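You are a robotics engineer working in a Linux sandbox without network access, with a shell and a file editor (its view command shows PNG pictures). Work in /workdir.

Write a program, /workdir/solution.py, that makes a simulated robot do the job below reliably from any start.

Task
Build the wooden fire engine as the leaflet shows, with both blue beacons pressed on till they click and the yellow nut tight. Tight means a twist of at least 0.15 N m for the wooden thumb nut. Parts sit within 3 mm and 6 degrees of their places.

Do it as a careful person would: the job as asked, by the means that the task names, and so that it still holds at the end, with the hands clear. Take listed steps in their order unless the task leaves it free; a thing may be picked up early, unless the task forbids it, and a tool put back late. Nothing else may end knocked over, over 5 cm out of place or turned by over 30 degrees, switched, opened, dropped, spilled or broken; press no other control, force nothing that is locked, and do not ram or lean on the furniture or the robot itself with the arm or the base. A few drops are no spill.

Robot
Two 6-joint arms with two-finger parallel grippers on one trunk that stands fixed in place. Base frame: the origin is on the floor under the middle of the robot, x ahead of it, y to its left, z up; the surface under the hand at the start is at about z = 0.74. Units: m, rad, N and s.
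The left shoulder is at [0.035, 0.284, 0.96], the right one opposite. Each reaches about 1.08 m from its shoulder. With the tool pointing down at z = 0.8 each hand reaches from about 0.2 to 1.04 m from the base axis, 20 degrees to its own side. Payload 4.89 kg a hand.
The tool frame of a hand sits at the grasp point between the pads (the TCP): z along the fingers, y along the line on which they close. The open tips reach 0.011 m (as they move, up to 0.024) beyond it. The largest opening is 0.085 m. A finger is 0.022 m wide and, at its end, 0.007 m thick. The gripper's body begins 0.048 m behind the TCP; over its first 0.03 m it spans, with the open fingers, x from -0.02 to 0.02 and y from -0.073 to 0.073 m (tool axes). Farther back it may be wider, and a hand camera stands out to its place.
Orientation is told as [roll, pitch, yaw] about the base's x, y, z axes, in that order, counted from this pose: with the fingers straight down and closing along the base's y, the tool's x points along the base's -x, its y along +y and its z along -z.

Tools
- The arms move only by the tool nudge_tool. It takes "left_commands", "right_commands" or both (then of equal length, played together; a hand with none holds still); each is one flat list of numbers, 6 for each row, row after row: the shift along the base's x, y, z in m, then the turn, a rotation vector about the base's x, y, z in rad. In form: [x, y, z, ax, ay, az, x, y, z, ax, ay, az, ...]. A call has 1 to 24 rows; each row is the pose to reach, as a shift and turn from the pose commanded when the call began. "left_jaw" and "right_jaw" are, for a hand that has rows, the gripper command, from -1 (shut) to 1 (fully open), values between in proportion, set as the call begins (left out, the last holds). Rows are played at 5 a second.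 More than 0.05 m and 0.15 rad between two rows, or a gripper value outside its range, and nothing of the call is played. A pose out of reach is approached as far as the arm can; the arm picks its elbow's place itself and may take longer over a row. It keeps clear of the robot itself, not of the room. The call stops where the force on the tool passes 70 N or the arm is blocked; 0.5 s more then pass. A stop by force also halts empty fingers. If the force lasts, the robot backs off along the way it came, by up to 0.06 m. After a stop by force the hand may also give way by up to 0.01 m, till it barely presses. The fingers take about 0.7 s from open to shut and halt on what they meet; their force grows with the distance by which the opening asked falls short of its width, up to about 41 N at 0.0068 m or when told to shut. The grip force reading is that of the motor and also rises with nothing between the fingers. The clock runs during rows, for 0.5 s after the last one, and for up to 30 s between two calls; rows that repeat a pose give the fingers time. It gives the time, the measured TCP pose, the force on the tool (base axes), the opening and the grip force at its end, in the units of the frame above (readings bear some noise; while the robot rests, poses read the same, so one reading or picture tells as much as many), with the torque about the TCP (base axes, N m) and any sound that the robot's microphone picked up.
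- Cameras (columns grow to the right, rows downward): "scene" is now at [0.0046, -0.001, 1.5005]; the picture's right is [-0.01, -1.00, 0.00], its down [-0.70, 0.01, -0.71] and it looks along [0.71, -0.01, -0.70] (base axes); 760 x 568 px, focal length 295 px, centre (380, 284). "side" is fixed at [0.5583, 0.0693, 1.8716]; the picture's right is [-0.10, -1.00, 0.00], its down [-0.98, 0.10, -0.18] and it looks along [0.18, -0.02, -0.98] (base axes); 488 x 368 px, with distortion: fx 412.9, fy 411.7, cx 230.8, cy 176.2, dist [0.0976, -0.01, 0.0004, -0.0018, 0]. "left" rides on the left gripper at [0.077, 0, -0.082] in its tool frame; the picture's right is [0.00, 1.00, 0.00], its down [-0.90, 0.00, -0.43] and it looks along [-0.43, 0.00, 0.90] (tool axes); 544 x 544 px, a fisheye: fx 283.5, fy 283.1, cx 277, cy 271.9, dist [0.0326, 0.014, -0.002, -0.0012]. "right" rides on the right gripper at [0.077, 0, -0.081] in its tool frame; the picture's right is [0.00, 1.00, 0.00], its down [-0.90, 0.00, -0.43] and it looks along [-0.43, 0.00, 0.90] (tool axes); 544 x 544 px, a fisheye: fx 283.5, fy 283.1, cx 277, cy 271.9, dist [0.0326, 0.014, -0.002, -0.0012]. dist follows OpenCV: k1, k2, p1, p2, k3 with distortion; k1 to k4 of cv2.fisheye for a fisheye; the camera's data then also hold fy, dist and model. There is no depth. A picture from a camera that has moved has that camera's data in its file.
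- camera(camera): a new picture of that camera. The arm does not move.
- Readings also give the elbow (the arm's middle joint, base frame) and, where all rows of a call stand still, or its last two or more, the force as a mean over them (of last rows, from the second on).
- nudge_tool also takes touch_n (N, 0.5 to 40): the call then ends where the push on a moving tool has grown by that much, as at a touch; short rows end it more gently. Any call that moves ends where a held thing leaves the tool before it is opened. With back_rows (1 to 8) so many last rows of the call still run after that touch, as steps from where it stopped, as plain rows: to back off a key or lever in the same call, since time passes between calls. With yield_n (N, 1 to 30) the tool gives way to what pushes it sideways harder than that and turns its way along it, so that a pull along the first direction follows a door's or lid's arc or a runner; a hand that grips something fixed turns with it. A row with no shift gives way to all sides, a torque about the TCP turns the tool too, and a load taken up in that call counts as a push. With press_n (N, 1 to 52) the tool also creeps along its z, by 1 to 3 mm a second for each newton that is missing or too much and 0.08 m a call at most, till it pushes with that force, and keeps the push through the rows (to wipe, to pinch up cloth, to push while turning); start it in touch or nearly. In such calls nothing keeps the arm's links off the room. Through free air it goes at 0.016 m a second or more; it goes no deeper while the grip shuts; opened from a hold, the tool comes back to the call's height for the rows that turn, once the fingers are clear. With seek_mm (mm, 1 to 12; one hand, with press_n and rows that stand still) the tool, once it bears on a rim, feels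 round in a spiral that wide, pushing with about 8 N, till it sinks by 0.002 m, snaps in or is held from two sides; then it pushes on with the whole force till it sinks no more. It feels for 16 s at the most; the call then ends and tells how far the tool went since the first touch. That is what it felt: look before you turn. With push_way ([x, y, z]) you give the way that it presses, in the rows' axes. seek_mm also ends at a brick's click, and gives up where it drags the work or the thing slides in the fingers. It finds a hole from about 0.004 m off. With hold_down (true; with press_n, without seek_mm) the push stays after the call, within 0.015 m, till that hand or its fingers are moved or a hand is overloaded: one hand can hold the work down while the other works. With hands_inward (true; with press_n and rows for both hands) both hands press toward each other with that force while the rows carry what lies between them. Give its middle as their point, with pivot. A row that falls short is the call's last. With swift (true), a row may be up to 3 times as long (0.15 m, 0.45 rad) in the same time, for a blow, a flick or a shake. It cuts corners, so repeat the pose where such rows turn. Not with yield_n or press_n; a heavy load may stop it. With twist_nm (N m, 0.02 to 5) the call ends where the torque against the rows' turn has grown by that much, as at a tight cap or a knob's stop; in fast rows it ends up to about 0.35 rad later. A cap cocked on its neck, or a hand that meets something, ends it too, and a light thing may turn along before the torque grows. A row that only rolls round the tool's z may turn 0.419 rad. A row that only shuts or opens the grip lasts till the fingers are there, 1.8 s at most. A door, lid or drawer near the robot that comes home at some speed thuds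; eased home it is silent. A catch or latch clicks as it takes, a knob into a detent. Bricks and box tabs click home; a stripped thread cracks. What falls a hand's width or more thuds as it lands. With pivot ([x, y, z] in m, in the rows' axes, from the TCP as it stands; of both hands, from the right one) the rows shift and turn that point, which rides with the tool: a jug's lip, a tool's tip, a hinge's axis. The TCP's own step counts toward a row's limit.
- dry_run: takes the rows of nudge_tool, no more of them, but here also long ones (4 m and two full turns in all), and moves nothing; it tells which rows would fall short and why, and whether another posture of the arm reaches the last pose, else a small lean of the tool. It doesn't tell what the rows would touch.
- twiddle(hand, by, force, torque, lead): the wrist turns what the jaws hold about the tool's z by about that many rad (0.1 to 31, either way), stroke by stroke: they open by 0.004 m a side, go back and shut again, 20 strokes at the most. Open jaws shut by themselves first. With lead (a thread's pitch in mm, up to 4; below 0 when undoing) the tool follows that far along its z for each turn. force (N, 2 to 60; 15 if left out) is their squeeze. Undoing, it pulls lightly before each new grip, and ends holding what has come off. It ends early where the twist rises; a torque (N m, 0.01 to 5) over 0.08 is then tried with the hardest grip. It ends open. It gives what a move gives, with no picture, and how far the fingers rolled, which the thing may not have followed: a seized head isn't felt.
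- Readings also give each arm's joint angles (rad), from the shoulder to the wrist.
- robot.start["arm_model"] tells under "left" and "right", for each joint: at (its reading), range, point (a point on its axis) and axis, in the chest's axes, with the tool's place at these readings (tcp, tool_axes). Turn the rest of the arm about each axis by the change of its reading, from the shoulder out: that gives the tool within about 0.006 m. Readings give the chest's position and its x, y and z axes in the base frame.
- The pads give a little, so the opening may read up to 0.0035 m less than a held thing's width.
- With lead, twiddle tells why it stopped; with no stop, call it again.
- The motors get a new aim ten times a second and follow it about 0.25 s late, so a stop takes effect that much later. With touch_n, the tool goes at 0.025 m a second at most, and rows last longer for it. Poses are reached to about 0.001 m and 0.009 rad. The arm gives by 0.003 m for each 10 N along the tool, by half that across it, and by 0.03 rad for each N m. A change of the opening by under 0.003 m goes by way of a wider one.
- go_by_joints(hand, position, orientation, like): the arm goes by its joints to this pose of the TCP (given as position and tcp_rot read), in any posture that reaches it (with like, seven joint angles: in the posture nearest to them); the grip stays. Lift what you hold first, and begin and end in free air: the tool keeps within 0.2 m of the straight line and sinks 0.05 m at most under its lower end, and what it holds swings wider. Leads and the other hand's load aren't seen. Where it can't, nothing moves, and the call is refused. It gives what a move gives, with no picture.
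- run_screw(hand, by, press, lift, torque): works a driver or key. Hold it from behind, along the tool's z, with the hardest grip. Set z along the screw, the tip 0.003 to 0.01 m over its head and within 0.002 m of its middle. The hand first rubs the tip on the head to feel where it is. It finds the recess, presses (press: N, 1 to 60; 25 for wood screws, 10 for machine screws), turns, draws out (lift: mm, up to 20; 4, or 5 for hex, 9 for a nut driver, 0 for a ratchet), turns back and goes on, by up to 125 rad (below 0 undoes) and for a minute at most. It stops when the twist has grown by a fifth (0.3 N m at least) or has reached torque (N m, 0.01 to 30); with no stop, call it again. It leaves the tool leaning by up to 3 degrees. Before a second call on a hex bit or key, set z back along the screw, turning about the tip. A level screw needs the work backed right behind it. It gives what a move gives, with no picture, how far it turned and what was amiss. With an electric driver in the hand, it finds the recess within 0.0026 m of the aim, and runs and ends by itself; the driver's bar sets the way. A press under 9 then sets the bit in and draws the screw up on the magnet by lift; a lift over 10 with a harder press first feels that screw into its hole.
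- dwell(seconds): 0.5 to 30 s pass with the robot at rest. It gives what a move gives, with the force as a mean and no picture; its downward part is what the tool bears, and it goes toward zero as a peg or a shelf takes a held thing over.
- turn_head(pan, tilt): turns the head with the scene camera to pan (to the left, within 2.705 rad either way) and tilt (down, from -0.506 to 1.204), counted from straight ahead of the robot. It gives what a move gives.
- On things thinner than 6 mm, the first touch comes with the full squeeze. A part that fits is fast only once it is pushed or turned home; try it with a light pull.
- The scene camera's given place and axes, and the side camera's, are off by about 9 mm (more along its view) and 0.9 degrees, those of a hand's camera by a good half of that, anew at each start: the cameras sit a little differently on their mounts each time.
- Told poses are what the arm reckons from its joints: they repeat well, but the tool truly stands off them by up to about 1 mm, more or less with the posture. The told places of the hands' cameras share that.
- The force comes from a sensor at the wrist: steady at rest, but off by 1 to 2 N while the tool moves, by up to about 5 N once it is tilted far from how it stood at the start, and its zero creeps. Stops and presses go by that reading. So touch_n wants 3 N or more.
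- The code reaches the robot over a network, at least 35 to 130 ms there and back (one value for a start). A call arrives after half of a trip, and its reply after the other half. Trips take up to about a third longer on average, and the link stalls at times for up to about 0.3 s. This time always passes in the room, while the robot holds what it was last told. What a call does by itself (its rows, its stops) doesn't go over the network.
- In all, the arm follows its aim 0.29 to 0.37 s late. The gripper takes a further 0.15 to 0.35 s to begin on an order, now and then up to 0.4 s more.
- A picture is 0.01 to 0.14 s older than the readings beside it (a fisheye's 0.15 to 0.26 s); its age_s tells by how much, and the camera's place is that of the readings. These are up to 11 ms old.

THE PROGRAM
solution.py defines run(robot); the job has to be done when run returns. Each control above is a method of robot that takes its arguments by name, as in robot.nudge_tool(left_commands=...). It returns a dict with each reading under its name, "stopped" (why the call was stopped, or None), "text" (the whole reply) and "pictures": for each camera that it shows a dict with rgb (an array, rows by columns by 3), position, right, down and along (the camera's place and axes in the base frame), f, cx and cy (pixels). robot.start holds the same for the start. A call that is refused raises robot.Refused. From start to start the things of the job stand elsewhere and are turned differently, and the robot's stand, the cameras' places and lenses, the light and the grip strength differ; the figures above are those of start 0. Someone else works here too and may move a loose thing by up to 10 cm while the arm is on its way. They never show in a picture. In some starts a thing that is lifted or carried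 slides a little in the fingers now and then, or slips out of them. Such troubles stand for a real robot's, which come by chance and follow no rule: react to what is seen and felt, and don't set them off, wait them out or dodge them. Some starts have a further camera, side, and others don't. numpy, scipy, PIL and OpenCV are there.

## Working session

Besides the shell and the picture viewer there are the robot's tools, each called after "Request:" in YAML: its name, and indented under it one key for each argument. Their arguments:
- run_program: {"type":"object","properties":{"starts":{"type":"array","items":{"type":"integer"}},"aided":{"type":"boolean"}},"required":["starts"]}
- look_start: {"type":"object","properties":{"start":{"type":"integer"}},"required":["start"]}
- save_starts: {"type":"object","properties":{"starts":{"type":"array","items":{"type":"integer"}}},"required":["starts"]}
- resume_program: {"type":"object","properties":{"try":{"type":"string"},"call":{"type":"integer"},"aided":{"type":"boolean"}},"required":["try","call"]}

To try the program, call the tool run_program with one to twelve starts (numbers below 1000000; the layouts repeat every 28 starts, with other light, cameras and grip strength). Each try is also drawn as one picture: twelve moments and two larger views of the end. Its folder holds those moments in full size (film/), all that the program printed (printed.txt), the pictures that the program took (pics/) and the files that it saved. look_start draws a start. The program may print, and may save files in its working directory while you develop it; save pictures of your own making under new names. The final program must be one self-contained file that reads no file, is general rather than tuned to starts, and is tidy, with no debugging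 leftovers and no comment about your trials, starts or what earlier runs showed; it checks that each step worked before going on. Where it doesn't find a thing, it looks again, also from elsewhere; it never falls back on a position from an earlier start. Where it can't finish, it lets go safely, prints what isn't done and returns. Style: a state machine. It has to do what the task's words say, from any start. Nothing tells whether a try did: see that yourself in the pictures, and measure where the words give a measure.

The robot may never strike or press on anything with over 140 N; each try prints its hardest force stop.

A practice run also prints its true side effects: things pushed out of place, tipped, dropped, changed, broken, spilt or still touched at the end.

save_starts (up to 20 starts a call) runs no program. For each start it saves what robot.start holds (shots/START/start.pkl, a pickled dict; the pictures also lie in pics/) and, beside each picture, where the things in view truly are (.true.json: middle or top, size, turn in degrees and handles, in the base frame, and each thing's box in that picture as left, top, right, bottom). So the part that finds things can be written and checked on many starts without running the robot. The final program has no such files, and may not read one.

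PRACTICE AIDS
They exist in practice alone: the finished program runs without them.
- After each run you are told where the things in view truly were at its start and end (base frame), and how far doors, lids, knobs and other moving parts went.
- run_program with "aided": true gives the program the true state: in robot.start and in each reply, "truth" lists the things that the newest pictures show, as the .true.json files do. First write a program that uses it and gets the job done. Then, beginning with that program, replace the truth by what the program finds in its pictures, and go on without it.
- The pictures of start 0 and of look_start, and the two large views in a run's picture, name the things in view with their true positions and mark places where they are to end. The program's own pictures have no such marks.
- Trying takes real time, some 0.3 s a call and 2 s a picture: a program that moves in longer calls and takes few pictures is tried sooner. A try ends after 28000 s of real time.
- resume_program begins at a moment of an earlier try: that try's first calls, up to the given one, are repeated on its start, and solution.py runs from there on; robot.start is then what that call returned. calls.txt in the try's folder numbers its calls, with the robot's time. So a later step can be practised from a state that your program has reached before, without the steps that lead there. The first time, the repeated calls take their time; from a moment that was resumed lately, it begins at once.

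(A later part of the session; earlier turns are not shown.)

Request:
run_program:
  starts: [256,257,258,259,261,262,263,264]
  aided: true

```text
start 256: the program ran to its end; ended at 1811 s after 798 calls; force stops 0; side effects: none; picture: runs/043_start256/film.png
truly, at the start (base frame, m): fire engine chassis middle [0.871, 0.044, 0.808], turned -90.0 degrees; cab block middle [0.665, 0.019, 0.753], turned 61.0 degrees; cab wall middle [0.825, 0.239, 0.759], turned -58.0 degrees; cab roof middle [0.694, 0.431, 0.745], turned -19.0 degrees; firefighter figure middle [0.925, 0.509, 0.77], turned -135.0 degrees; firefighter figure middle [0.958, -0.121, 0.77], turned 154.0 degrees; water tank block middle [0.74, -0.292, 0.758], turned 111.0 degrees; locker block middle [0.755, -0.079, 0.758], turned 12.0 degrees; deck board middle [0.898, -0.365, 0.745], turned 75.0 degrees; ladder rest middle [1.031, 0.344, 0.747], turned -106.0 degrees; turntable ring middle [0.959, -0.003, 0.747], turned 111.0 degrees; toy ladder middle [0.79, 0.066, 0.746], turned -137.0 degrees; hose reel middle [0.828, -0.221, 0.753], turned 160.0 degrees; blue beacon middle [0.765, 0.308, 0.75], turned 71.0 degrees; blue beacon middle [0.72, 0.361, 0.75], turned 164.0 degrees; wooden thumb nut middle [0.734, 0.189, 0.748], turned -101.0 degrees
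truly, at the end (base frame, m): fire engine chassis middle [0.871, 0.044, 0.808], turned -90.0 degrees; cab block middle [0.87, 0.151, 0.789], turned -90.0 degrees; cab wall middle [0.871, 0.132, 0.821], turned -89.0 degrees; cab roof middle [0.87, 0.143, 0.845], turned -89.0 degrees; firefighter figure middle [0.87, 0.167, 0.806], turned -135.0 degrees; firefighter figure middle [0.958, -0.121, 0.77], turned 154.0 degrees; water tank block middle [0.872, 0.068, 0.794], turned 91.0 degrees; locker block middle [0.872, 0.0, 0.794], turned -89.0 degrees; deck board middle [0.871, 0.035, 0.817], turned 90.0 degrees; ladder rest middle [0.87, 0.086, 0.829], turned -89.0 degrees; turntable ring middle [0.875, 0.005, 0.829], turned 120.0 degrees; toy ladder middle [0.79, 0.066, 0.746], turned -137.0 degrees; hose reel middle [0.828, -0.221, 0.753], turned 160.0 degrees; blue beacon middle [0.855, 0.131, 0.862], turned 144.0 degrees; blue beacon middle [0.887, 0.132, 0.862], turned 163.0 degrees; wooden thumb nut middle [0.734, 0.189, 0.748], turned -101.0 degrees
DROP beacon [-253 -155   46] -> [([-268, -143, 8], 90), ([-323, -149, 9], 0)] #178
step 5: the beacon slipped out of the fingers
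step 6: the beacon has to be moved on the table first
DROP water tank [ 312 -127   50] -> [([281, -119, 18], 0)] #271
step 7: the water tank slipped out of the fingers
step 10: the ladder rest has to be moved on the table first
step 11: the turntable ring has to be moved on the table first
DROP turntable ring [ 36  -1 134] -> [([35, 4, 88], 0)] #471
step 11: the turntable ring slipped out of the fingers
step 11: the turntable ring isn't on its seat
step 11: no hand gets at the turntable ring
step 11: no hand gets at the turntable ring
step 11: no hand gets at the turntable ring
step 11: no hand gets at the turntable ring
step 11: no hand gets at the turntable ring
step 11: no hand gets at the turntable ring
step 11: no hand gets at the turntable ring
step 11: no hand gets at the turntable ring
step 11: no hand gets at the turntable ring
step 11: no hand gets at the turntable ring
step 11: no hand gets at the turntable ring
step 11: no hand gets at the turntable ring
step 11: no hand gets at the turntable ring
step 11: no hand gets at the turntable ring
step 11: no hand gets at the turntable ring
step 11: no hand gets at the turntable ring
Not in place: turntable ring, ladder, nut, hose reel, firefighter
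1:0 2:0 3:0 4:0 5:0 >beacon 6:2 7:0 8:1 9:0 >rest 10:0 >ring missing['turntable ring'] missing['turntable ring'] missing['turntable ring'] missing['turntable ring'] missing['turntable ring'] missing['turntable ring'] propped:turntable ring/24 propped:turntable ring/41 propped:turntable ring/41 propped:turntable ring/41 propped:turntable ring/41 propped:turntable ring/41 propped:turntable ring/41 propped:turntable ring/41 propped:turntable ring/41 propped:turntable ring/41 VERDICT mm,tilt,yaw [270.   0.  47.] unseen 0 cpu 173

start 257: the program ran to its end; ended at 2672 s after 1092 calls; force stops 0; side effects: none; picture: runs/043_start257/film.png
truly, at the start (base frame, m): fire engine chassis middle [0.865, -0.12, 0.808], turned -90.0 degrees; cab block middle [0.901, 0.107, 0.753], turned 28.0 degrees; cab wall middle [0.838, 0.238, 0.759], turned 74.0 degrees; cab roof middle [0.663, 0.154, 0.745], turned 22.0 degrees; firefighter figure middle [1.007, 0.194, 0.77], turned 100.0 degrees; firefighter figure middle [0.961, -0.226, 0.77], turned -160.0 degrees; water tank block middle [0.656, -0.116, 0.758], turned 8.0 degrees; locker block middle [0.737, -0.204, 0.758], turned 74.0 degrees; deck board middle [0.944, -0.389, 0.745], turned 5.0 degrees; ladder rest middle [1.039, 0.267, 0.747], turned -20.0 degrees; turntable ring middle [0.651, -0.32, 0.747], turned 169.0 degrees; toy ladder middle [0.769, -0.033, 0.746], turned 95.0 degrees; hose reel middle [0.744, -0.358, 0.753], turned 55.0 degrees; blue beacon middle [0.811, 0.14, 0.75], turned 23.0 degrees; blue beacon middle [0.785, 0.073, 0.75], turned -60.0 degrees; wooden thumb nut middle [0.756, 0.258, 0.748], turned -14.0 degrees
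truly, at the end (base frame, m): fire engine chassis middle [0.863, -0.101, 0.808], turned -91.0 degrees; cab block middle [0.864, 0.006, 0.789], turned -91.0 degrees; cab wall middle [0.864, -0.014, 0.821], turned 89.0 degrees; cab roof middle [0.864, -0.003, 0.845], turned -91.0 degrees; firefighter figure middle [0.86, -0.235, 0.792], turned -143.0 degrees; firefighter figure middle [0.864, 0.022, 0.806], turned -117.0 degrees; water tank block middle [0.864, -0.076, 0.794], turned -91.0 degrees; locker block middle [0.862, -0.144, 0.794], turned -91.0 degrees; deck board middle [0.862, -0.111, 0.817], turned 89.0 degrees; ladder rest middle [0.863, -0.058, 0.829], turned -91.0 degrees; turntable ring middle [0.862, -0.163, 0.829], turned 158.0 degrees; toy ladder middle [0.862, -0.11, 0.842], turned 89.0 degrees; hose reel middle [0.862, -0.2, 0.789], turned -53.0 degrees; blue beacon middle [0.88, -0.014, 0.862], turned 22.0 degrees; blue beacon middle [0.848, -0.013, 0.862], turned -109.0 degrees; wooden thumb nut middle [0.862, -0.162, 0.856], turned 125.0 degrees
step 2: the firefighter slipped out of the fingers
step 2: the firefighter isn't on its seat
step 4: the cab roof slipped out of the fingers
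DROP water tank [   0 -172   53] -> [([-7, -168, 17], 0)] #300
step 7: the water tank slipped out of the fingers
DROP locker [ 99 -60 129] -> [([164, -66, 27], 90)] #360
step 8: the locker slipped out of the fingers
step 8: the locker has to be moved on the table first
step 8: the locker slipped out of the fingers
DROP ladder rest [-66   0 153] -> [([-59, 0, 113], 53)] #471
step 10: the ladder rest slipped out of the fingers
step 10: the ladder rest isn't on its seat
step 10: the ladder rest has to be moved on the table first
step 10: no proper hold on the ladder rest
step 10: the ladder rest has to be moved on the table first
step 10: the ladder rest has to be moved on the table first
DROP turntable ring [ 178 -239   51] -> [([166, -227, 6], 0)] #575
step 11: the turntable ring slipped out of the fingers
step 12: the ladder has to be moved on the table first
DROP nut [-188  -79   53] -> [([-172, -96, 8], 180)] #682
step 13: the nut slipped out of the fingers
step 13: the nut is upside down
step 13: the nut has to be moved on the table first
step 13: the nut has to be moved on the table first
DROP hose reel [ 238 -103   49] -> [([294, -63, 15], 90)] #947
step 14: the hose reel slipped out of the fingers
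step 14: the hose reel has to be moved on the table first
step 14: the hose reel has to be moved on the table first
step 14: the hose reel isn't where it was
step 14: the hose reel has to be moved on the table first
step 15: the firefighter has to be moved on the table first
The fire engine is built.
1:0 2:0 3:-0 slid[ 0  0 -2][0 0 0]/3 slid[0 0 0][0 0 0]/3 4:1 5:-0 6:1 7:-0 >locker 8:0 9:1 >rest propped:ladder rest/53 >rest >rest 10:-0 11:-1 >ladder 12:-0 slid[0 0 1][0 0 1]/179 slid[0 0 0][0 0 0]/178 13:-0 >nut >nut 13:7 T-0.01 T-0.02 T-0.01 T-0.00 T-0.01 T0.00 T-0.04 T0.24 propped:hose reel/89 >reel >reel >reel slid[0 0 0][0 0 0]/180 slid[0 1 0][0 1 0]/180 14:0 >firefighter 15:-1 VERDICT mm,tilt,yaw [  2. 180.   0.] unseen 0 cpu 314

start 258: the program ran to its end; ended at 2496 s after 1308 calls; force stops 0; side effects: none; picture: runs/043_start258/film.png
truly, at the start (base frame, m): fire engine chassis middle [0.865, -0.119, 0.808], turned -90.0 degrees; cab block middle [1.014, 0.155, 0.753], turned 116.0 degrees; cab wall middle [0.745, 0.079, 0.759], turned 3.0 degrees; cab roof middle [0.704, 0.179, 0.745], turned -36.0 degrees; firefighter figure middle [0.998, 0.068, 0.77], turned 152.0 degrees; firefighter figure middle [0.802, -0.012, 0.77], turned 69.0 degrees; water tank block middle [0.645, -0.54, 0.758], turned 144.0 degrees; locker block middle [0.935, -0.34, 0.758], turned -54.0 degrees; deck board middle [0.928, -0.539, 0.745], turned -69.0 degrees; ladder rest middle [0.802, 0.219, 0.747], turned -26.0 degrees; turntable ring middle [0.776, -0.477, 0.747], turned -135.0 degrees; toy ladder middle [0.729, -0.185, 0.746], turned 64.0 degrees; hose reel middle [0.81, -0.409, 0.753], turned 74.0 degrees; blue beacon middle [0.714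, 0.013, 0.75], turned 95.0 degrees; blue beacon middle [0.731, -0.082, 0.75], turned 38.0 degrees; wooden thumb nut middle [0.958, 0.255, 0.748], turned 165.0 degrees
truly, at the end (base frame, m): fire engine chassis middle [0.865, -0.118, 0.808], turned -90.0 degrees; cab block middle [0.865, -0.011, 0.789], turned -90.0 degrees; cab wall middle [0.865, -0.031, 0.821], turned 89.0 degrees; cab roof middle [0.866, -0.019, 0.845], turned -90.0 degrees; firefighter figure middle [0.998, 0.068, 0.77], turned 152.0 degrees; firefighter figure middle [0.865, 0.006, 0.806], turned -21.0 degrees; water tank block middle [0.645, -0.54, 0.758], turned 144.0 degrees; locker block middle [0.935, -0.34, 0.758], turned -54.0 degrees; deck board middle [0.928, -0.539, 0.745], turned -69.0 degrees; ladder rest middle [0.802, 0.219, 0.747], turned -26.0 degrees; turntable ring middle [0.776, -0.477, 0.747], turned -135.0 degrees; toy ladder middle [0.729, -0.185, 0.746], turned 64.0 degrees; hose reel middle [0.81, -0.409, 0.753], turned 74.0 degrees; blue beacon middle [0.703, -0.04, 0.75], turned -117.0 degrees; blue beacon middle [0.881, -0.031, 0.862], turned 53.0 degrees; wooden thumb nut middle [0.958, 0.255, 0.748], turned 165.0 degrees
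-1][ 2 -1 -1]/174 slid[ 2 -1 -1][ 2 -1 -1]/173 6:11 slid[ 2 -1 -2][ 2 -1 -2]/174 slid[ 2 -1 -1][ 2 -1 -1]/173 6:11 slid[ 2 -1 -1][ 2 -1 -1]/173 slid[ 2 -1 -1][ 2 -1 -1]/173 6:11 slid[ 2 -1  0][ 2 -1 -1]/180 slid[ 2 -1 -2][ 2 -1 -2]/173 6:11 slid[ 3 -1 -1][ 3 -1 -1]/173 slid[ 3 -1 -1][ 3 -1 -1]/173 6:11 slid[ 2 -1 -2][ 2 -1 -2]/173 slid[ 2 -1 -2][ 2 -1 -2]/173 6:11 slid[ 2 -1 -1][ 2 -1 -1]/173 slid[ 2 -1 -2][ 2 -1 -2]/173 6:11 slid[ 2 -1 -1][ 2 -1 -1]/173 slid[ 2 -1 -1][ 2 -1 -1]/173 6:11 slid[ 2 -1 -1][ 2 -1 -1]/173 slid[ 2  0 -1][ 2  0 -1]/173 6:11 slid[ 3 -1 -2][ 3 -1 -2]/173 slid[ 2 -1 -2][ 2 -1 -2]/173 6:11 slid[ 2 -1  1][ 2 -1 -1]/179 slid[ 2 -1 -1][ 2 -1 -1]/173 6:11 slid[ 2  0 -2][ 2  0 -2]/173 slid[ 2 -1 -2][ 2 -1 -2]/173 6:11 slid[ 2 -1 -1][ 2 -1 -1]/173 slid[ 2 -1 -1][ 2 -1 -1]/173 6:11 slid[ 2 -1 -1][ 2 -1 -1]/173 slid[ 2 -1 -1][ 2 -1 -1]/173 6:11 slid[ 2 -1 -1][ 2 -1 -1]/173 slid[ 2  0 -1][ 2  0 -1]/173 6:11 slid[ 2 -1 -1][ 2 -1 -1]/173 slid[ 2 -1 -1][ 2 -1 -1]/173 6:11 slid[ 3 -1 -1][ 3 -1 -1]/173 slid[ 3 -1 -1][ 3 -1 -1]/173 6:11 slid[ 2 -1  1][ 2 -1 -2]/179 slid[ 2 -1 -2][ 2 -1 -2]/179 6:11 slid[ 2 -1  1][ 3 -1 -1]/179 slid[ 2 -1 -1][ 2 -1 -1]/173 6:11 slid[ 2 -1 -2][ 2 -1 -2]/173 slid[ 2  0 -2][ 2  0 -2]/173 6:11 slid[ 2 -1 -1][ 2 -1 -1]/173 slid[ 2 -1 -2][ 2 -1 -2]/173 6:11 slid[ 2 -1 -2][ 2 -1 -2]/173 slid[ 2 -1 -2][ 2 -1 -2]/173 6:11 slid[ 2 -1 -1][ 2 -1 -1]/173 slid[ 3 -1 -1][ 3 -1 -1]/174 6:11 slid[ 2  0 -2][ 2  0 -2]/174 slid[ 2 -1 -2][ 2 -1 -2]/173 6:11 slid[ 2 -1 -2][ 2 -1 -2]/173 slid[ 2 -1 -2][ 2 -1 -2]/173 6:11 slid[ 2 -1  1][ 2 -1 -1]/179 slid[ 3  0 -1][ 3  0 -1]/173 6:11 slid[ 2 -1 -1][ 2 -1 -1]/174 slid[ 2 -1 -1][ 2 -1 -1]/174 6:11 slid[ 3 -1 -1][ 3 -1 -1]/173 slid[ 3 -1 -2][ 3 -1 -2]/173 6:10 slid[ 3 -1 -1][ 3 -1 -1]/173 slid[ 2 -1 -1][ 2 -1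 -1]/173 6:11 slid[ 2 -1 -1][ 2 -1 -1]/173 slid[ 2 -1 -1][ 2 -1 -1]/173 6:11 slid[ 2 -1 -1][ 2 -1 -1]/174 slid[ 3 -1 -1][ 3 -1 -1]/173 6:11 slid[ 2 -1 -1][ 2 -1 -1]/173 slid[ 2 -1 -1][ 2 -1 -1]/174 6:10 slid[3 0 0][ 3  0 -1]/180 slid[ 3  0 -1][ 3  0 -1]/176 6:11 slid[ 2 -1 -1][ 2  0 -1]/176 slid[ 3  1 -1][ 3  1 -1]/176 6:11 slid[ 3  0 -1][ 3  0 -1]/176 slid[ 3  0 -1][ 3  0 -1]/176 6:11 slid[ 3  0 -1][ 3  0 -1]/176 slid[ 3  0 -1][ 3  0 -1]/176 6:11 slid[ 3  0 -1][ 3  0 -1]/176 slid[ 3  0 -1][ 3  0 -1]/176 6:11 slid[ 2  0 -1][ 2  0 -1]/176 slid[ 3  0 -2][ 3  0 -2]/176 6:11 slid[ 3  0 -1][ 3  0 -1]/176 slid[ 3  0 -1][ 3  0 -1]/176 6:11 VERDICT mm,tilt,yaw [499.6   0.   64. ] unseen 0 cpu 163

start 259: the program ran to its end; ended at 2384 s after 1020 calls; force stops 0; side effects: none; picture: runs/043_start259/film.png
truly, at the start (base frame, m): fire engine chassis middle [0.865, 0.03, 0.808], turned -90.0 degrees; cab block middle [0.674, 0.341, 0.753], turned -125.0 degrees; cab wall middle [0.691, 0.196, 0.759], turned 92.0 degrees; cab roof middle [0.857, 0.454, 0.745], turned -59.0 degrees; firefighter figure middle [0.934, 0.182, 0.77], turned 45.0 degrees; firefighter figure middle [0.76, -0.095, 0.77], turned 37.0 degrees; water tank block middle [0.676, 0.038, 0.758], turned 65.0 degrees; locker block middle [0.866, -0.177, 0.758], turned 95.0 degrees; deck board middle [0.72, -0.297, 0.745], turned 123.0 degrees; ladder rest middle [0.834, 0.33, 0.747], turned 99.0 degrees; turntable ring middle [0.689, -0.056, 0.747], turned -8.0 degrees; toy ladder middle [0.764, 0.032, 0.746], turned -85.0 degrees; hose reel middle [0.837, -0.287, 0.753], turned 117.0 degrees; blue beacon middle [0.763, 0.168, 0.75], turned -167.0 degrees; blue beacon middle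 [1.034, 0.483, 0.75], turned 28.0 degrees; wooden thumb nut middle [0.94, 0.045, 0.748], turned 1.0 degrees
truly, at the end (base frame, m): fire engine chassis middle [0.864, 0.028, 0.808], turned -91.0 degrees; cab block middle [0.866, 0.136, 0.789], turned -91.0 degrees; cab wall middle [0.866, 0.115, 0.821], turned 89.0 degrees; cab roof middle [0.866, 0.126, 0.845], turned -91.0 degrees; firefighter figure middle [0.866, 0.151, 0.806], turned 44.0 degrees; firefighter figure middle [0.862, -0.107, 0.792], turned 85.0 degrees; water tank block middle [0.864, 0.052, 0.794], turned 89.0 degrees; locker block middle [0.863, -0.016, 0.794], turned 89.0 degrees; deck board middle [0.863, 0.019, 0.817], turned 89.0 degrees; ladder rest middle [0.865, 0.07, 0.829], turned 89.0 degrees; turntable ring middle [0.863, -0.033, 0.829], turned -8.0 degrees; toy ladder middle [0.864, 0.018, 0.842], turned -91.0 degrees; hose reel middle [0.862, -0.072, 0.789], turned 111.0 degrees; blue beacon middle [0.849, 0.116, 0.862], turned -22.0 degrees; blue beacon middle [0.881, 0.115, 0.862], turned 57.0 degrees; wooden thumb nut middle [0.863, -0.034, 0.856], turned -50.0 degrees
DROP firefighter [-147  -25   82] -> [([-155, 68, 29], 0), ([-229, -10, 10], 90)] #87
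step 2: the firefighter slipped out of the fingers
step 2: the firefighter isn't on its seat
DROP beacon [-86 -71 120] -> [([-143, -136, 8], 90), ([-460, 165, 9], 0)] #208
step 5: the beacon slipped out of the fingers
step 5: the beacon isn't on its seat
step 6: the beacon has to be moved on the table first
step 6: the beacon has to be moved on the table first
DROP water tank [ -54 -146   43] -> [([-86, -132, 27], 19)] #332
step 7: the water tank slipped out of the fingers
step 7: the water tank has to be moved on the table first
DROP turntable ring [  81 -177   44] -> [([81, -187, 6], 0)] #518
step 11: the turntable ring slipped out of the fingers
step 12: the nut has to be moved on the table first
DROP nut [ 33 -39 129] -> [([-4, -66, 7], 180)] #627
step 13: the nut slipped out of the fingers
step 13: the nut isn't on its seat
step 13: the nut is upside down
step 13: the nut has to be moved on the table first
step 13: the nut has to be moved on the table first
step 15: the firefighter has to be moved on the table first
DROP firefighter [  70 -126   51] -> [([96, -163, 10], 90), ([-126, 0, 65], 0)] #946
step 15: the firefighter slipped out of the fingers
step 15: the firefighter has to be moved on the table first
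The fire engine is built.
1:0 2:0 3:0 4:0 5:1 >beacon >beacon 6:0 propped:water tank/18 >tank 7:0 8:1 9:0 10:-0 11:-0 >nut 12:0 slid[0 0 0][0 0 0]/180 slid[0 0 0][0 0 0]/180 13:-0 >nut >nut 13:7 T0.03 T-0.02 T-0.03 T0.01 T-0.02 T-0.00 T0.01 T0.22 14:-0 >firefighter >firefighter 15:-0 VERDICT mm,tilt,yaw [1.6 0.  0. ] unseen 0 cpu 227

start 261: the program ran to its end; ended at 2362 s after 994 calls; force stops 0; side effects: none; picture: runs/043_start261/film.png
truly, at the start (base frame, m): fire engine chassis middle [0.865, 0.08, 0.808], turned -90.0 degrees; cab block middle [0.921, 0.405, 0.753], turned 171.0 degrees; cab wall middle [0.971, 0.275, 0.759], turned 123.0 degrees; cab roof middle [0.805, 0.417, 0.745], turned 76.0 degrees; firefighter figure middle [0.801, 0.339, 0.77], turned 171.0 degrees; firefighter figure middle [0.97, 0.155, 0.77], turned -125.0 degrees; water tank block middle [0.751, 0.162, 0.758], turned 170.0 degrees; locker block middle [0.804, -0.153, 0.758], turned -125.0 degrees; deck board middle [0.94, -0.29, 0.745], turned 158.0 degrees; ladder rest middle [0.897, 0.484, 0.747], turned -27.0 degrees; turntable ring middle [0.706, 0.052, 0.747], turned -4.0 degrees; toy ladder middle [0.953, -0.024, 0.746], turned -78.0 degrees; hose reel middle [0.706, -0.118, 0.753], turned -70.0 degrees; blue beacon middle [0.805, 0.266, 0.75], turned 34.0 degrees; blue beacon middle [0.719, 0.422, 0.75], turned 53.0 degrees; wooden thumb nut middle [0.719, 0.315, 0.748], turned 75.0 degrees
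truly, at the end (base frame, m): fire engine chassis middle [0.866, 0.079, 0.808], turned -89.0 degrees; cab block middle [0.865, 0.186, 0.789], turned -90.0 degrees; cab wall middle [0.866, 0.166, 0.821], turned 91.0 degrees; cab roof middle [0.865, 0.177, 0.845], turned -89.0 degrees; firefighter figure middle [0.866, -0.055, 0.792], turned -32.0 degrees; firefighter figure middle [0.864, 0.202, 0.806], turned -154.0 degrees; water tank block middle [0.865, 0.103, 0.794], turned 90.0 degrees; locker block middle [0.866, 0.036, 0.794], turned -90.0 degrees; deck board middle [0.866, 0.07, 0.817], turned -90.0 degrees; ladder rest middle [0.866, 0.122, 0.829], turned -89.0 degrees; turntable ring middle [0.867, 0.017, 0.829], turned -4.0 degrees; toy ladder middle [0.866, 0.07, 0.842], turned -89.0 degrees; hose reel middle [0.867, -0.02, 0.789], turned -68.0 degrees; blue beacon middle [0.849, 0.167, 0.862], turned -24.0 degrees; blue beacon middle [0.881, 0.167, 0.862], turned 54.0 degrees; wooden thumb nut middle [0.866, 0.018, 0.856], turned -108.0 degrees
DROP firefighter [-248  -54   49] -> [([-260, -60, 11], 90), ([-80, 104, 30], 0)] #87
step 2: the firefighter slipped out of the fingers
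DROP cab roof [-100  -71  121] -> [([-73, -64, 26], 57)] #168
step 4: the cab roof slipped out of the fingers
step 4: the water tank has to be moved on the table first
step 7: no proper hold on the water tank
step 7: the water tank has to be moved on the table first
DROP water tank [-101 -172   50] -> [([-66, -191, 17], 0)] #330
step 7: the water tank slipped out of the fingers
DROP ladder rest [-408   33   44] -> [([-403, 33, 7], 0)] #467
step 10: the ladder rest slipped out of the fingers
step 12: the ladder has to be moved on the table first
step 13: the nut slipped out of the fingers
step 13: the nut has to be moved on the table first
DROP nut [  35 -111   52] -> [([31, -83, 8], 180)] #636
step 13: the nut slipped out of the fingers
step 13: the nut is upside down
step 13: the nut has to be moved on the table first
step 13: the nut has to be moved on the table first
step 15: the firefighter has to be moved on the table first
The fire engine is built.
1:1 2:1 3:-0 propped:cab roof/56 >tank 4:0 5:0 6:0 >tank 7:0 8:0 slid[ 0  1 -5][-1  1  0]/3 9:0 10:-0 11:-0 >ladder 12:0 >nut slid[0 0 1][0 0 1]/179 slid[0 0 0][0 0 1]/180 13:-0 >nut >nut 13:7 T-0.02 T0.01 T0.04 T-0.03 T-0.01 T-0.00 T-0.05 T0.24 14:-0 >firefighter 15:0 VERDICT mm,tilt,yaw [2.4 0.  1. ] unseen 0 cpu 228

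start 262: the program ran to its end; ended at 2985 s after 1285 calls; force stops 0; side effects: fe reel on the floor; picture: runs/043_start262/film.png
truly, at the start (base frame, m): fire engine chassis middle [0.865, -0.12, 0.808], turned -90.0 degrees; cab block middle [0.919, 0.17, 0.753], turned 109.0 degrees; cab wall middle [0.797, 0.158, 0.759], turned -133.0 degrees; cab roof middle [0.948, 0.358, 0.745], turned 92.0 degrees; firefighter figure middle [0.693, 0.125, 0.77], turned 158.0 degrees; firefighter figure middle [0.744, -0.424, 0.77], turned -26.0 degrees; water tank block middle [0.911, -0.381, 0.758], turned 140.0 degrees; locker block middle [0.913, -0.58, 0.758], turned -44.0 degrees; deck board middle [0.711, -0.347, 0.745], turned -173.0 degrees; ladder rest middle [0.651, -0.269, 0.747], turned -55.0 degrees; turntable ring middle [0.769, -0.527, 0.747], turned 135.0 degrees; toy ladder middle [0.707, -0.119, 0.746], turned -79.0 degrees; hose reel middle [0.955, -0.155, 0.753], turned -17.0 degrees; blue beacon middle [0.788, 0.252, 0.75], turned -106.0 degrees; blue beacon middle [0.776, -0.021, 0.75], turned 162.0 degrees; wooden thumb nut middle [0.714, 0.241, 0.748], turned 160.0 degrees
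truly, at the end (base frame, m): fire engine chassis middle [0.904, -0.208, 0.808], turned -89.0 degrees; cab block middle [0.902, -0.101, 0.789], turned -89.0 degrees; cab wall middle [0.902, -0.121, 0.821], turned -89.0 degrees; cab roof middle [0.902, -0.11, 0.845], turned -89.0 degrees; firefighter figure middle [0.901, -0.085, 0.806], turned 160.0 degrees; firefighter figure middle [0.744, -0.424, 0.77], turned -26.0 degrees; water tank block middle [0.904, -0.183, 0.794], turned 91.0 degrees; locker block middle [0.905, -0.252, 0.794], turned -89.0 degrees; deck board middle [0.904, -0.218, 0.817], turned -89.0 degrees; ladder rest middle [0.903, -0.166, 0.829], turned -89.0 degrees; turntable ring middle [0.905, -0.27, 0.829], turned 123.0 degrees; toy ladder middle [0.905, -0.218, 0.842], turned -89.0 degrees; hose reel middle [0.336, 0.201, 0.016], turned 96.0 degrees; blue beacon middle [0.886, -0.121, 0.862], turned -119.0 degrees; blue beacon middle [0.918, -0.121, 0.862], turned 162.0 degrees; wooden thumb nut middle [0.905, -0.27, 0.856], turned 130.0 degrees
DROP cab wall [-110  -72  112] -> [([25, -90, 15], 90)] #115
step 3: the cab wall slipped out of the fingers
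step 3: the cab wall isn't on its seat
step 3: the cab wall has to be moved on the table first
step 3: the cab wall has to be moved on the table first
step 3: the cab wall has to be moved on the table first
DROP deck board [ 224 -153   50] -> [([203, -146, 4], 0)] #386
step 9: the deck board slipped out of the fingers
step 9: the deck board won't go on
step 9: the deck board isn't where it was
DROP turntable ring [139  -8  87] -> [([120, -3, 42], 0)] #578
step 11: the turntable ring slipped out of the fingers
step 11: the turntable ring isn't on its seat
step 11: the engine is in the way of the turntable ring
step 11: the turntable ring has to be moved on the table first
DROP nut [-178 -110   50] -> [([-150, -103, 8], 0)] #705
step 13: the nut slipped out of the fingers
step 14: the hose reel has to be moved on the table first
step 14: the hose reel isn't where it was
step 14: the hose reel has to be moved on the table first
step 14: the hose reel slipped out of the fingers
step 14: the engine is in the way of the hose reel
step 14: the hose reel isn't to be seen
step 14: the hose reel isn't on its seat
step 14: the hose reel isn't to be seen
step 14: the hose reel isn't on its seat
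step 14: the hose reel isn't to be seen
step 14: the hose reel isn't on its seat
step 14: the hose reel isn't to be seen
step 14: the hose reel isn't on its seat
step 14: the hose reel isn't to be seen
step 14: the hose reel isn't on its seat
step 14: the hose reel isn't to be seen
step 14: the hose reel isn't on its seat
step 14: the hose reel isn't to be seen
step 14: the hose reel isn't on its seat
Not in place: hose reel, firefighter
1:6 2:0 >wall >wall >wall slid[  0   0 -10][0 0 0]/178 slid[0 1 0][0 1 0]/179 3:0 4:0 5:0 6:0 slid[ 0  0 -4][-1  0  0]/1 7:0 slid[ 0  0 -4][1 0 0]/1 8:0 9:49 9:48 9:47 9:47 9:46 9:46 9:45 9:0 10:-0 propped:turntable ring/86 >steps propped:turntable ring/0 >ring 11:-0 12:0 13:7 T-0.03 T-0.02 T0.02 T0.02 T0.01 T0.00 T0.02 T0.34 >reel >reel missing['hose reel'] propped:hose reel/54 >steps missing['hose reel'] missing['hose reel'] missing['hose reel'] missing['hose reel'] missing['hose reel'] missing['hose reel'] missing['hose reel'] missing['hose reel'] missing['hose reel'] missing['hose reel'] missing['hose reel'] missing['hose reel'] missing['hose reel'] missing['hose reel'] VERDICT mm,tilt,yaw [1086.6  180.     0. ] unseen 0 cpu 389

start 263: the program ran to its end; ended at 1684 s after 665 calls; force stops 0; side effects: none; picture: runs/043_start263/film.png
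truly, at the start (base frame, m): fire engine chassis middle [0.888, -0.131, 0.808], turned -100.0 degrees; cab block middle [0.775, 0.166, 0.753], turned 170.0 degrees; cab wall middle [0.707, 0.263, 0.759], turned -85.0 degrees; cab roof middle [0.959, 0.218, 0.745], turned 170.0 degrees; firefighter figure middle [0.947, 0.386, 0.77], turned 149.0 degrees; firefighter figure middle [0.783, -0.212, 0.77], turned -122.0 degrees; water tank block middle [0.718, -0.41, 0.758], turned 109.0 degrees; locker block middle [0.832, -0.561, 0.758], turned -23.0 degrees; deck board middle [0.921, -0.404, 0.745], turned -66.0 degrees; ladder rest middle [0.648, 0.13, 0.747], turned 150.0 degrees; turntable ring middle [0.848, -0.065, 0.747], turned -100.0 degrees; toy ladder middle [0.657, -0.089, 0.746], turned -158.0 degrees; hose reel middle [0.743, -0.291, 0.753], turned 130.0 degrees; blue beacon middle [0.977, 0.017, 0.75], turned -115.0 degrees; blue beacon middle [0.71, 0.048, 0.75], turned 27.0 degrees; wooden thumb nut middle [0.88, 0.086, 0.748], turned -59.0 degrees
truly, at the end (base frame, m): fire engine chassis middle [0.887, -0.132, 0.808], turned -100.0 degrees; cab block middle [0.905, -0.026, 0.789], turned -99.0 degrees; cab wall middle [0.902, -0.045, 0.821], turned -100.0 degrees; cab roof middle [0.903, -0.035, 0.845], turned -100.0 degrees; firefighter figure middle [0.908, -0.01, 0.806], turned 156.0 degrees; firefighter figure middle [0.783, -0.212, 0.77], turned -122.0 degrees; water tank block middle [0.891, -0.107, 0.794], turned 81.0 degrees; locker block middle [0.88, -0.174, 0.794], turned 80.0 degrees; deck board middle [0.885, -0.141, 0.817], turned -100.0 degrees; ladder rest middle [0.894, -0.09, 0.829], turned 80.0 degrees; turntable ring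 middle [0.861, -0.162, 0.829], turned -120.0 degrees; toy ladder middle [0.654, -0.091, 0.746], turned -158.0 degrees; hose reel middle [0.743, -0.291, 0.753], turned 130.0 degrees; blue beacon middle [0.886, -0.043, 0.862], turned -110.0 degrees; blue beacon middle [0.918, -0.048, 0.862], turned 31.0 degrees; wooden thumb nut middle [0.88, 0.086, 0.748], turned -59.0 degrees
step 1: the cab block has to be moved on the table first
DROP cab block [-97 -68 129] -> [([-90, -189, 12], 180)] #75
step 1: the cab block slipped out of the fingers
step 4: the cab roof has to be moved on the table first
step 6: the beacon has to be moved on the table first
step 8: the locker isn't where it was
DROP turntable ring [ 14 -26 128] -> [([29, -20, 88], 0)] #486
step 11: the turntable ring slipped out of the fingers
step 11: the turntable ring isn't on its seat
step 11: the turntable ring isn't to be seen
step 11: the turntable ring isn't on its seat
step 11: no hand gets at the turntable ring
step 11: no hand gets at the turntable ring
step 11: no hand gets at the turntable ring
step 11: no hand gets at the turntable ring
step 11: no hand gets at the turntable ring
step 11: no hand gets at the turntable ring
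step 11: no hand gets at the turntable ring
step 11: no hand gets at the turntable ring
step 11: no hand gets at the turntable ring
step 11: no hand gets at the turntable ring
step 11: no hand gets at the turntable ring
step 11: no hand gets at the turntable ring
step 11: no hand gets at the turntable ring
step 11: no hand gets at the turntable ring
step 11: no hand gets at the turntable ring
Not in place: turntable ring, ladder, nut, hose reel, firefighter
>block slid[ 0  1 -1][ 1  1 -1]/180 slid[ 1  0 -1][ 0  0 -1]/180 1:0 2:-0 3:0 >roof 4:0 5:0 >beacon 6:0 7:0 8:1 9:0 10:-0 missing['turntable ring'] missing['turntable ring'] missing['turntable ring'] propped:turntable ring/52 propped:turntable ring/52 propped:turntable ring/52 propped:turntable ring/52 propped:turntable ring/52 propped:turntable ring/52 propped:turntable ring/52 propped:turntable ring/52 propped:turntable ring/52 propped:turntable ring/52 propped:turntable ring/52 propped:turntable ring/52 propped:turntable ring/52 propped:turntable ring/52 propped:turntable ring/52 VERDICT mm,tilt,yaw [298.4 180.   58. ] unseen 0 cpu 279

start 264: the program ran to its end; ended at 2185 s after 1134 calls; force stops 0; side effects: none; picture: runs/043_start264/film.png
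truly, at the start (base frame, m): fire engine chassis middle [0.865, -0.02, 0.808], turned -90.0 degrees; cab block middle [0.731, 0.151, 0.753], turned 133.0 degrees; cab wall middle [0.672, 0.271, 0.759], turned -46.0 degrees; cab roof middle [0.927, 0.203, 0.745], turned 44.0 degrees; firefighter figure middle [1.055, 0.299, 0.77], turned -29.0 degrees; firefighter figure middle [0.873, -0.387, 0.77], turned -142.0 degrees; water tank block middle [0.742, -0.41, 0.758], turned 76.0 degrees; locker block middle [0.719, -0.175, 0.758], turned -56.0 degrees; deck board middle [1.077, -0.342, 0.745], turned 49.0 degrees; ladder rest middle [0.821, 0.325, 0.747], turned 99.0 degrees; turntable ring middle [0.851, -0.2, 0.747], turned -87.0 degrees; toy ladder middle [0.75, -0.022, 0.746], turned 34.0 degrees; hose reel middle [0.798, -0.121, 0.753], turned 69.0 degrees; blue beacon middle [0.668, 0.076, 0.75], turned 122.0 degrees; blue beacon middle [0.634, 0.379, 0.75], turned -156.0 degrees; wooden thumb nut middle [0.988, -0.005, 0.748], turned -155.0 degrees
truly, at the end (base frame, m): fire engine chassis middle [0.865, -0.02, 0.808], turned -90.0 degrees; cab block middle [0.865, 0.087, 0.789], turned -90.0 degrees; cab wall middle [0.865, 0.068, 0.821], turned -90.0 degrees; cab roof middle [0.865, 0.078, 0.845], turned -90.0 degrees; firefighter figure middle [0.834, 0.165, 0.751], turned 18.0 degrees; firefighter figure middle [0.865, 0.103, 0.806], turned -142.0 degrees; water tank block middle [0.742, -0.41, 0.758], turned 76.0 degrees; locker block middle [0.719, -0.175, 0.758], turned -56.0 degrees; deck board middle [1.077, -0.342, 0.745], turned 49.0 degrees; ladder rest middle [0.821, 0.325, 0.747], turned 99.0 degrees; turntable ring middle [0.851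, -0.2, 0.747], turned -87.0 degrees; toy ladder middle [0.75, -0.022, 0.746], turned 34.0 degrees; hose reel middle [0.798, -0.121, 0.753], turned 69.0 degrees; blue beacon middle [0.881, 0.067, 0.862], turned 121.0 degrees; blue beacon middle [0.681, 0.06, 0.75], turned -113.0 degrees; wooden thumb nut middle [0.988, -0.005, 0.748], turned -155.0 degrees
0 -2][ 1  0 -2]/180 6:12 slid[2 0 1][ 3  0 -1]/179 slid[ 2  0 -1][ 2  0 -1]/176 6:11 slid[ 2  0 -1][ 2  0 -1]/176 slid[ 2 -1 -1][ 2 -1 -1]/176 6:10 slid[ 2  0 -1][ 2  0 -1]/176 slid[ 2  0 -1][ 2  0 -1]/176 6:10 slid[ 1  0 -1][ 1  0 -1]/176 slid[ 2  0 -2][ 2  0 -2]/176 6:10 slid[1 0 0][1 0 0]/176 slid[ 2  0 -1][ 2  0 -1]/176 6:11 slid[2 0 0][ 2  0 -1]/176 slid[ 2  0 -1][ 2  0 -1]/176 6:11 slid[ 2  0 -1][ 2  0 -1]/176 slid[ 2  0 -1][ 2  0 -1]/176 6:11 slid[ 2 -1  1][ 2 -1 -2]/179 slid[ 2  0 -2][ 2  0 -2]/179 6:11 slid[1 0 0][ 1  0 -2]/180 slid[ 2  0 -2][ 2  0 -2]/180 6:12 slid[ 1 -1  1][ 1 -1 -2]/179 slid[ 1  0 -2][ 1  0 -2]/179 6:12 slid[2 0 1][ 2  0 -2]/179 slid[ 2  0 -2][ 2  0 -2]/179 6:12 slid[ 2 -1  1][ 2 -1 -1]/179 slid[ 1  0 -2][ 1  0 -3]/179 6:12 slid[ 1 -1  1][ 1 -1 -2]/179 slid[ 2 -1 -2][ 2 -1 -2]/179 6:12 slid[ 2  0 -2][ 2  0 -2]/173 slid[ 2  0 -3][ 2  0 -3]/174 6:12 slid[ 2  0 -3][ 2 -1 -3]/174 slid[ 2  0 -3][ 2  0 -3]/174 6:12 slid[ 1  0 -3][ 1  0 -3]/173 slid[ 2  0 -3][ 2  0 -3]/174 6:12 slid[ 2  0 -2][ 2  0 -2]/174 slid[ 1  0 -2][ 1  0 -2]/174 6:12 slid[ 2 -1 -2][ 2 -1 -2]/174 slid[ 1  0 -3][ 1  0 -3]/174 6:12 slid[ 1  1 -2][ 2  0 -2]/174 slid[ 2  0 -2][ 2  0 -2]/174 6:12 slid[2 0 1][ 2  0 -2]/179 slid[ 2  0 -2][ 2  0 -2]/179 6:12 slid[ 2 -1  1][ 2 -1 -2]/179 slid[ 1  0 -2][ 1  0 -2]/179 6:12 slid[ 1 -1  3][ 1  0 -2]/179 slid[ 1  0 -2][ 1  0 -2]/180 6:12 slid[2 0 0][ 1  0 -2]/178 slid[ 1  0 -2][ 1  0 -2]/178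 6:12 slid[1 0 1][ 1  0 -2]/179 slid[ 2  0 -2][ 2  0 -3]/179 6:12 slid[1 0 0][ 1  0 -2]/179 slid[ 1  0 -2][ 1  0 -2]/179 6:12 slid[1 0 1][ 1  0 -2]/179 slid[ 1  0 -2][ 1  0 -3]/179 6:12 slid[ 1  0 -3][ 1  0 -3]/174 slid[ 1  0 -2][ 1  0 -2]/174 6:12 slid[ 1  0 -2][ 1  0 -2]/174 slid[ 1  0 -3][ 1  0 -3]/174 6:12 slid[ 1  0 -3][ 1  0 -3]/174 slid[ 1  0 -2][ 1  0 -2]/174 6:12 slid[ 1  0 -2][ 1  0 -2]/174 slid[ 1  0 -3][ 1  0 -3]/174 6:12 slid[ 1  0 -2][ 1  0 -2]/174 slid[ 1  0 -2][ 1  0 -2]/174 6:12 slid[ 2  0 -2][ 2  0 -2]/174 slid[ 2  0 -2][ 1  0 -2]/174 6:12 slid[ 2 -1  1][ 2  0 -1]/179 slid[ 3  0 -1][ 3  0 -1]/174 6:10 slid[ 3  0 -1][ 3  0 -1]/173 slid[ 2  0 -1][ 2  0 -1]/174 6:11 slid[ 2  0 -1][ 2  0 -1]/174 slid[ 2  0 -1][ 2  0 -1]/174 6:10 slid[ 2  0 -1][ 2  0 -1]/174 slid[ 2  0 -1][ 2  0 -1]/173 6:10 slid[ 2  0 -1][ 2  0 -1]/174 slid[2 0 0][2 0 0]/174 6:11 slid[ 2  0 -1][ 2  0 -1]/173 slid[ 3  0 -1][ 3  0 -1]/174 6:10 slid[ 2  0 -1][ 2  0 -1]/173 slid[ 2 -1 -2][ 2 -1 -2]/173 6:10 VERDICT mm,tilt,yaw [434.4   0.   56. ] unseen 0 cpu 148
```

```bash
cd /workdir; ls; wc -l src/*.py; cat mk
```

```text
dev
lg
mk
old
pics
runs
shots
solution.py
src
start0
   565 src/a_geometry.py
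   250 src/b_vision.py
   347 src/c_search.py
   391 src/d_planner.py
   278 src/e_world.py
    64 src/f_rig.py
   521 src/g_builder.py
  2416 total
#!/bin/bash
# mk            : dev build;  mk RUN N [extra.py] : dev build resuming;  mk final : clean build
cd /workdir
if [ "$1" = final ]; then cat src/[a-g]_*.py | grep -v '# DEV' > solution.py
else cat src/[a-g]_*.py dev/harness.py > solution.py
  [ -n "$1" ] && echo "RESUME = ('$1', $2)" >> solution.py
  [ -n "$3" ] && cat $3 >> solution.py
fi
OMP_NUM_THREADS=1 python -c "exec(open('solution.py').read())"
```

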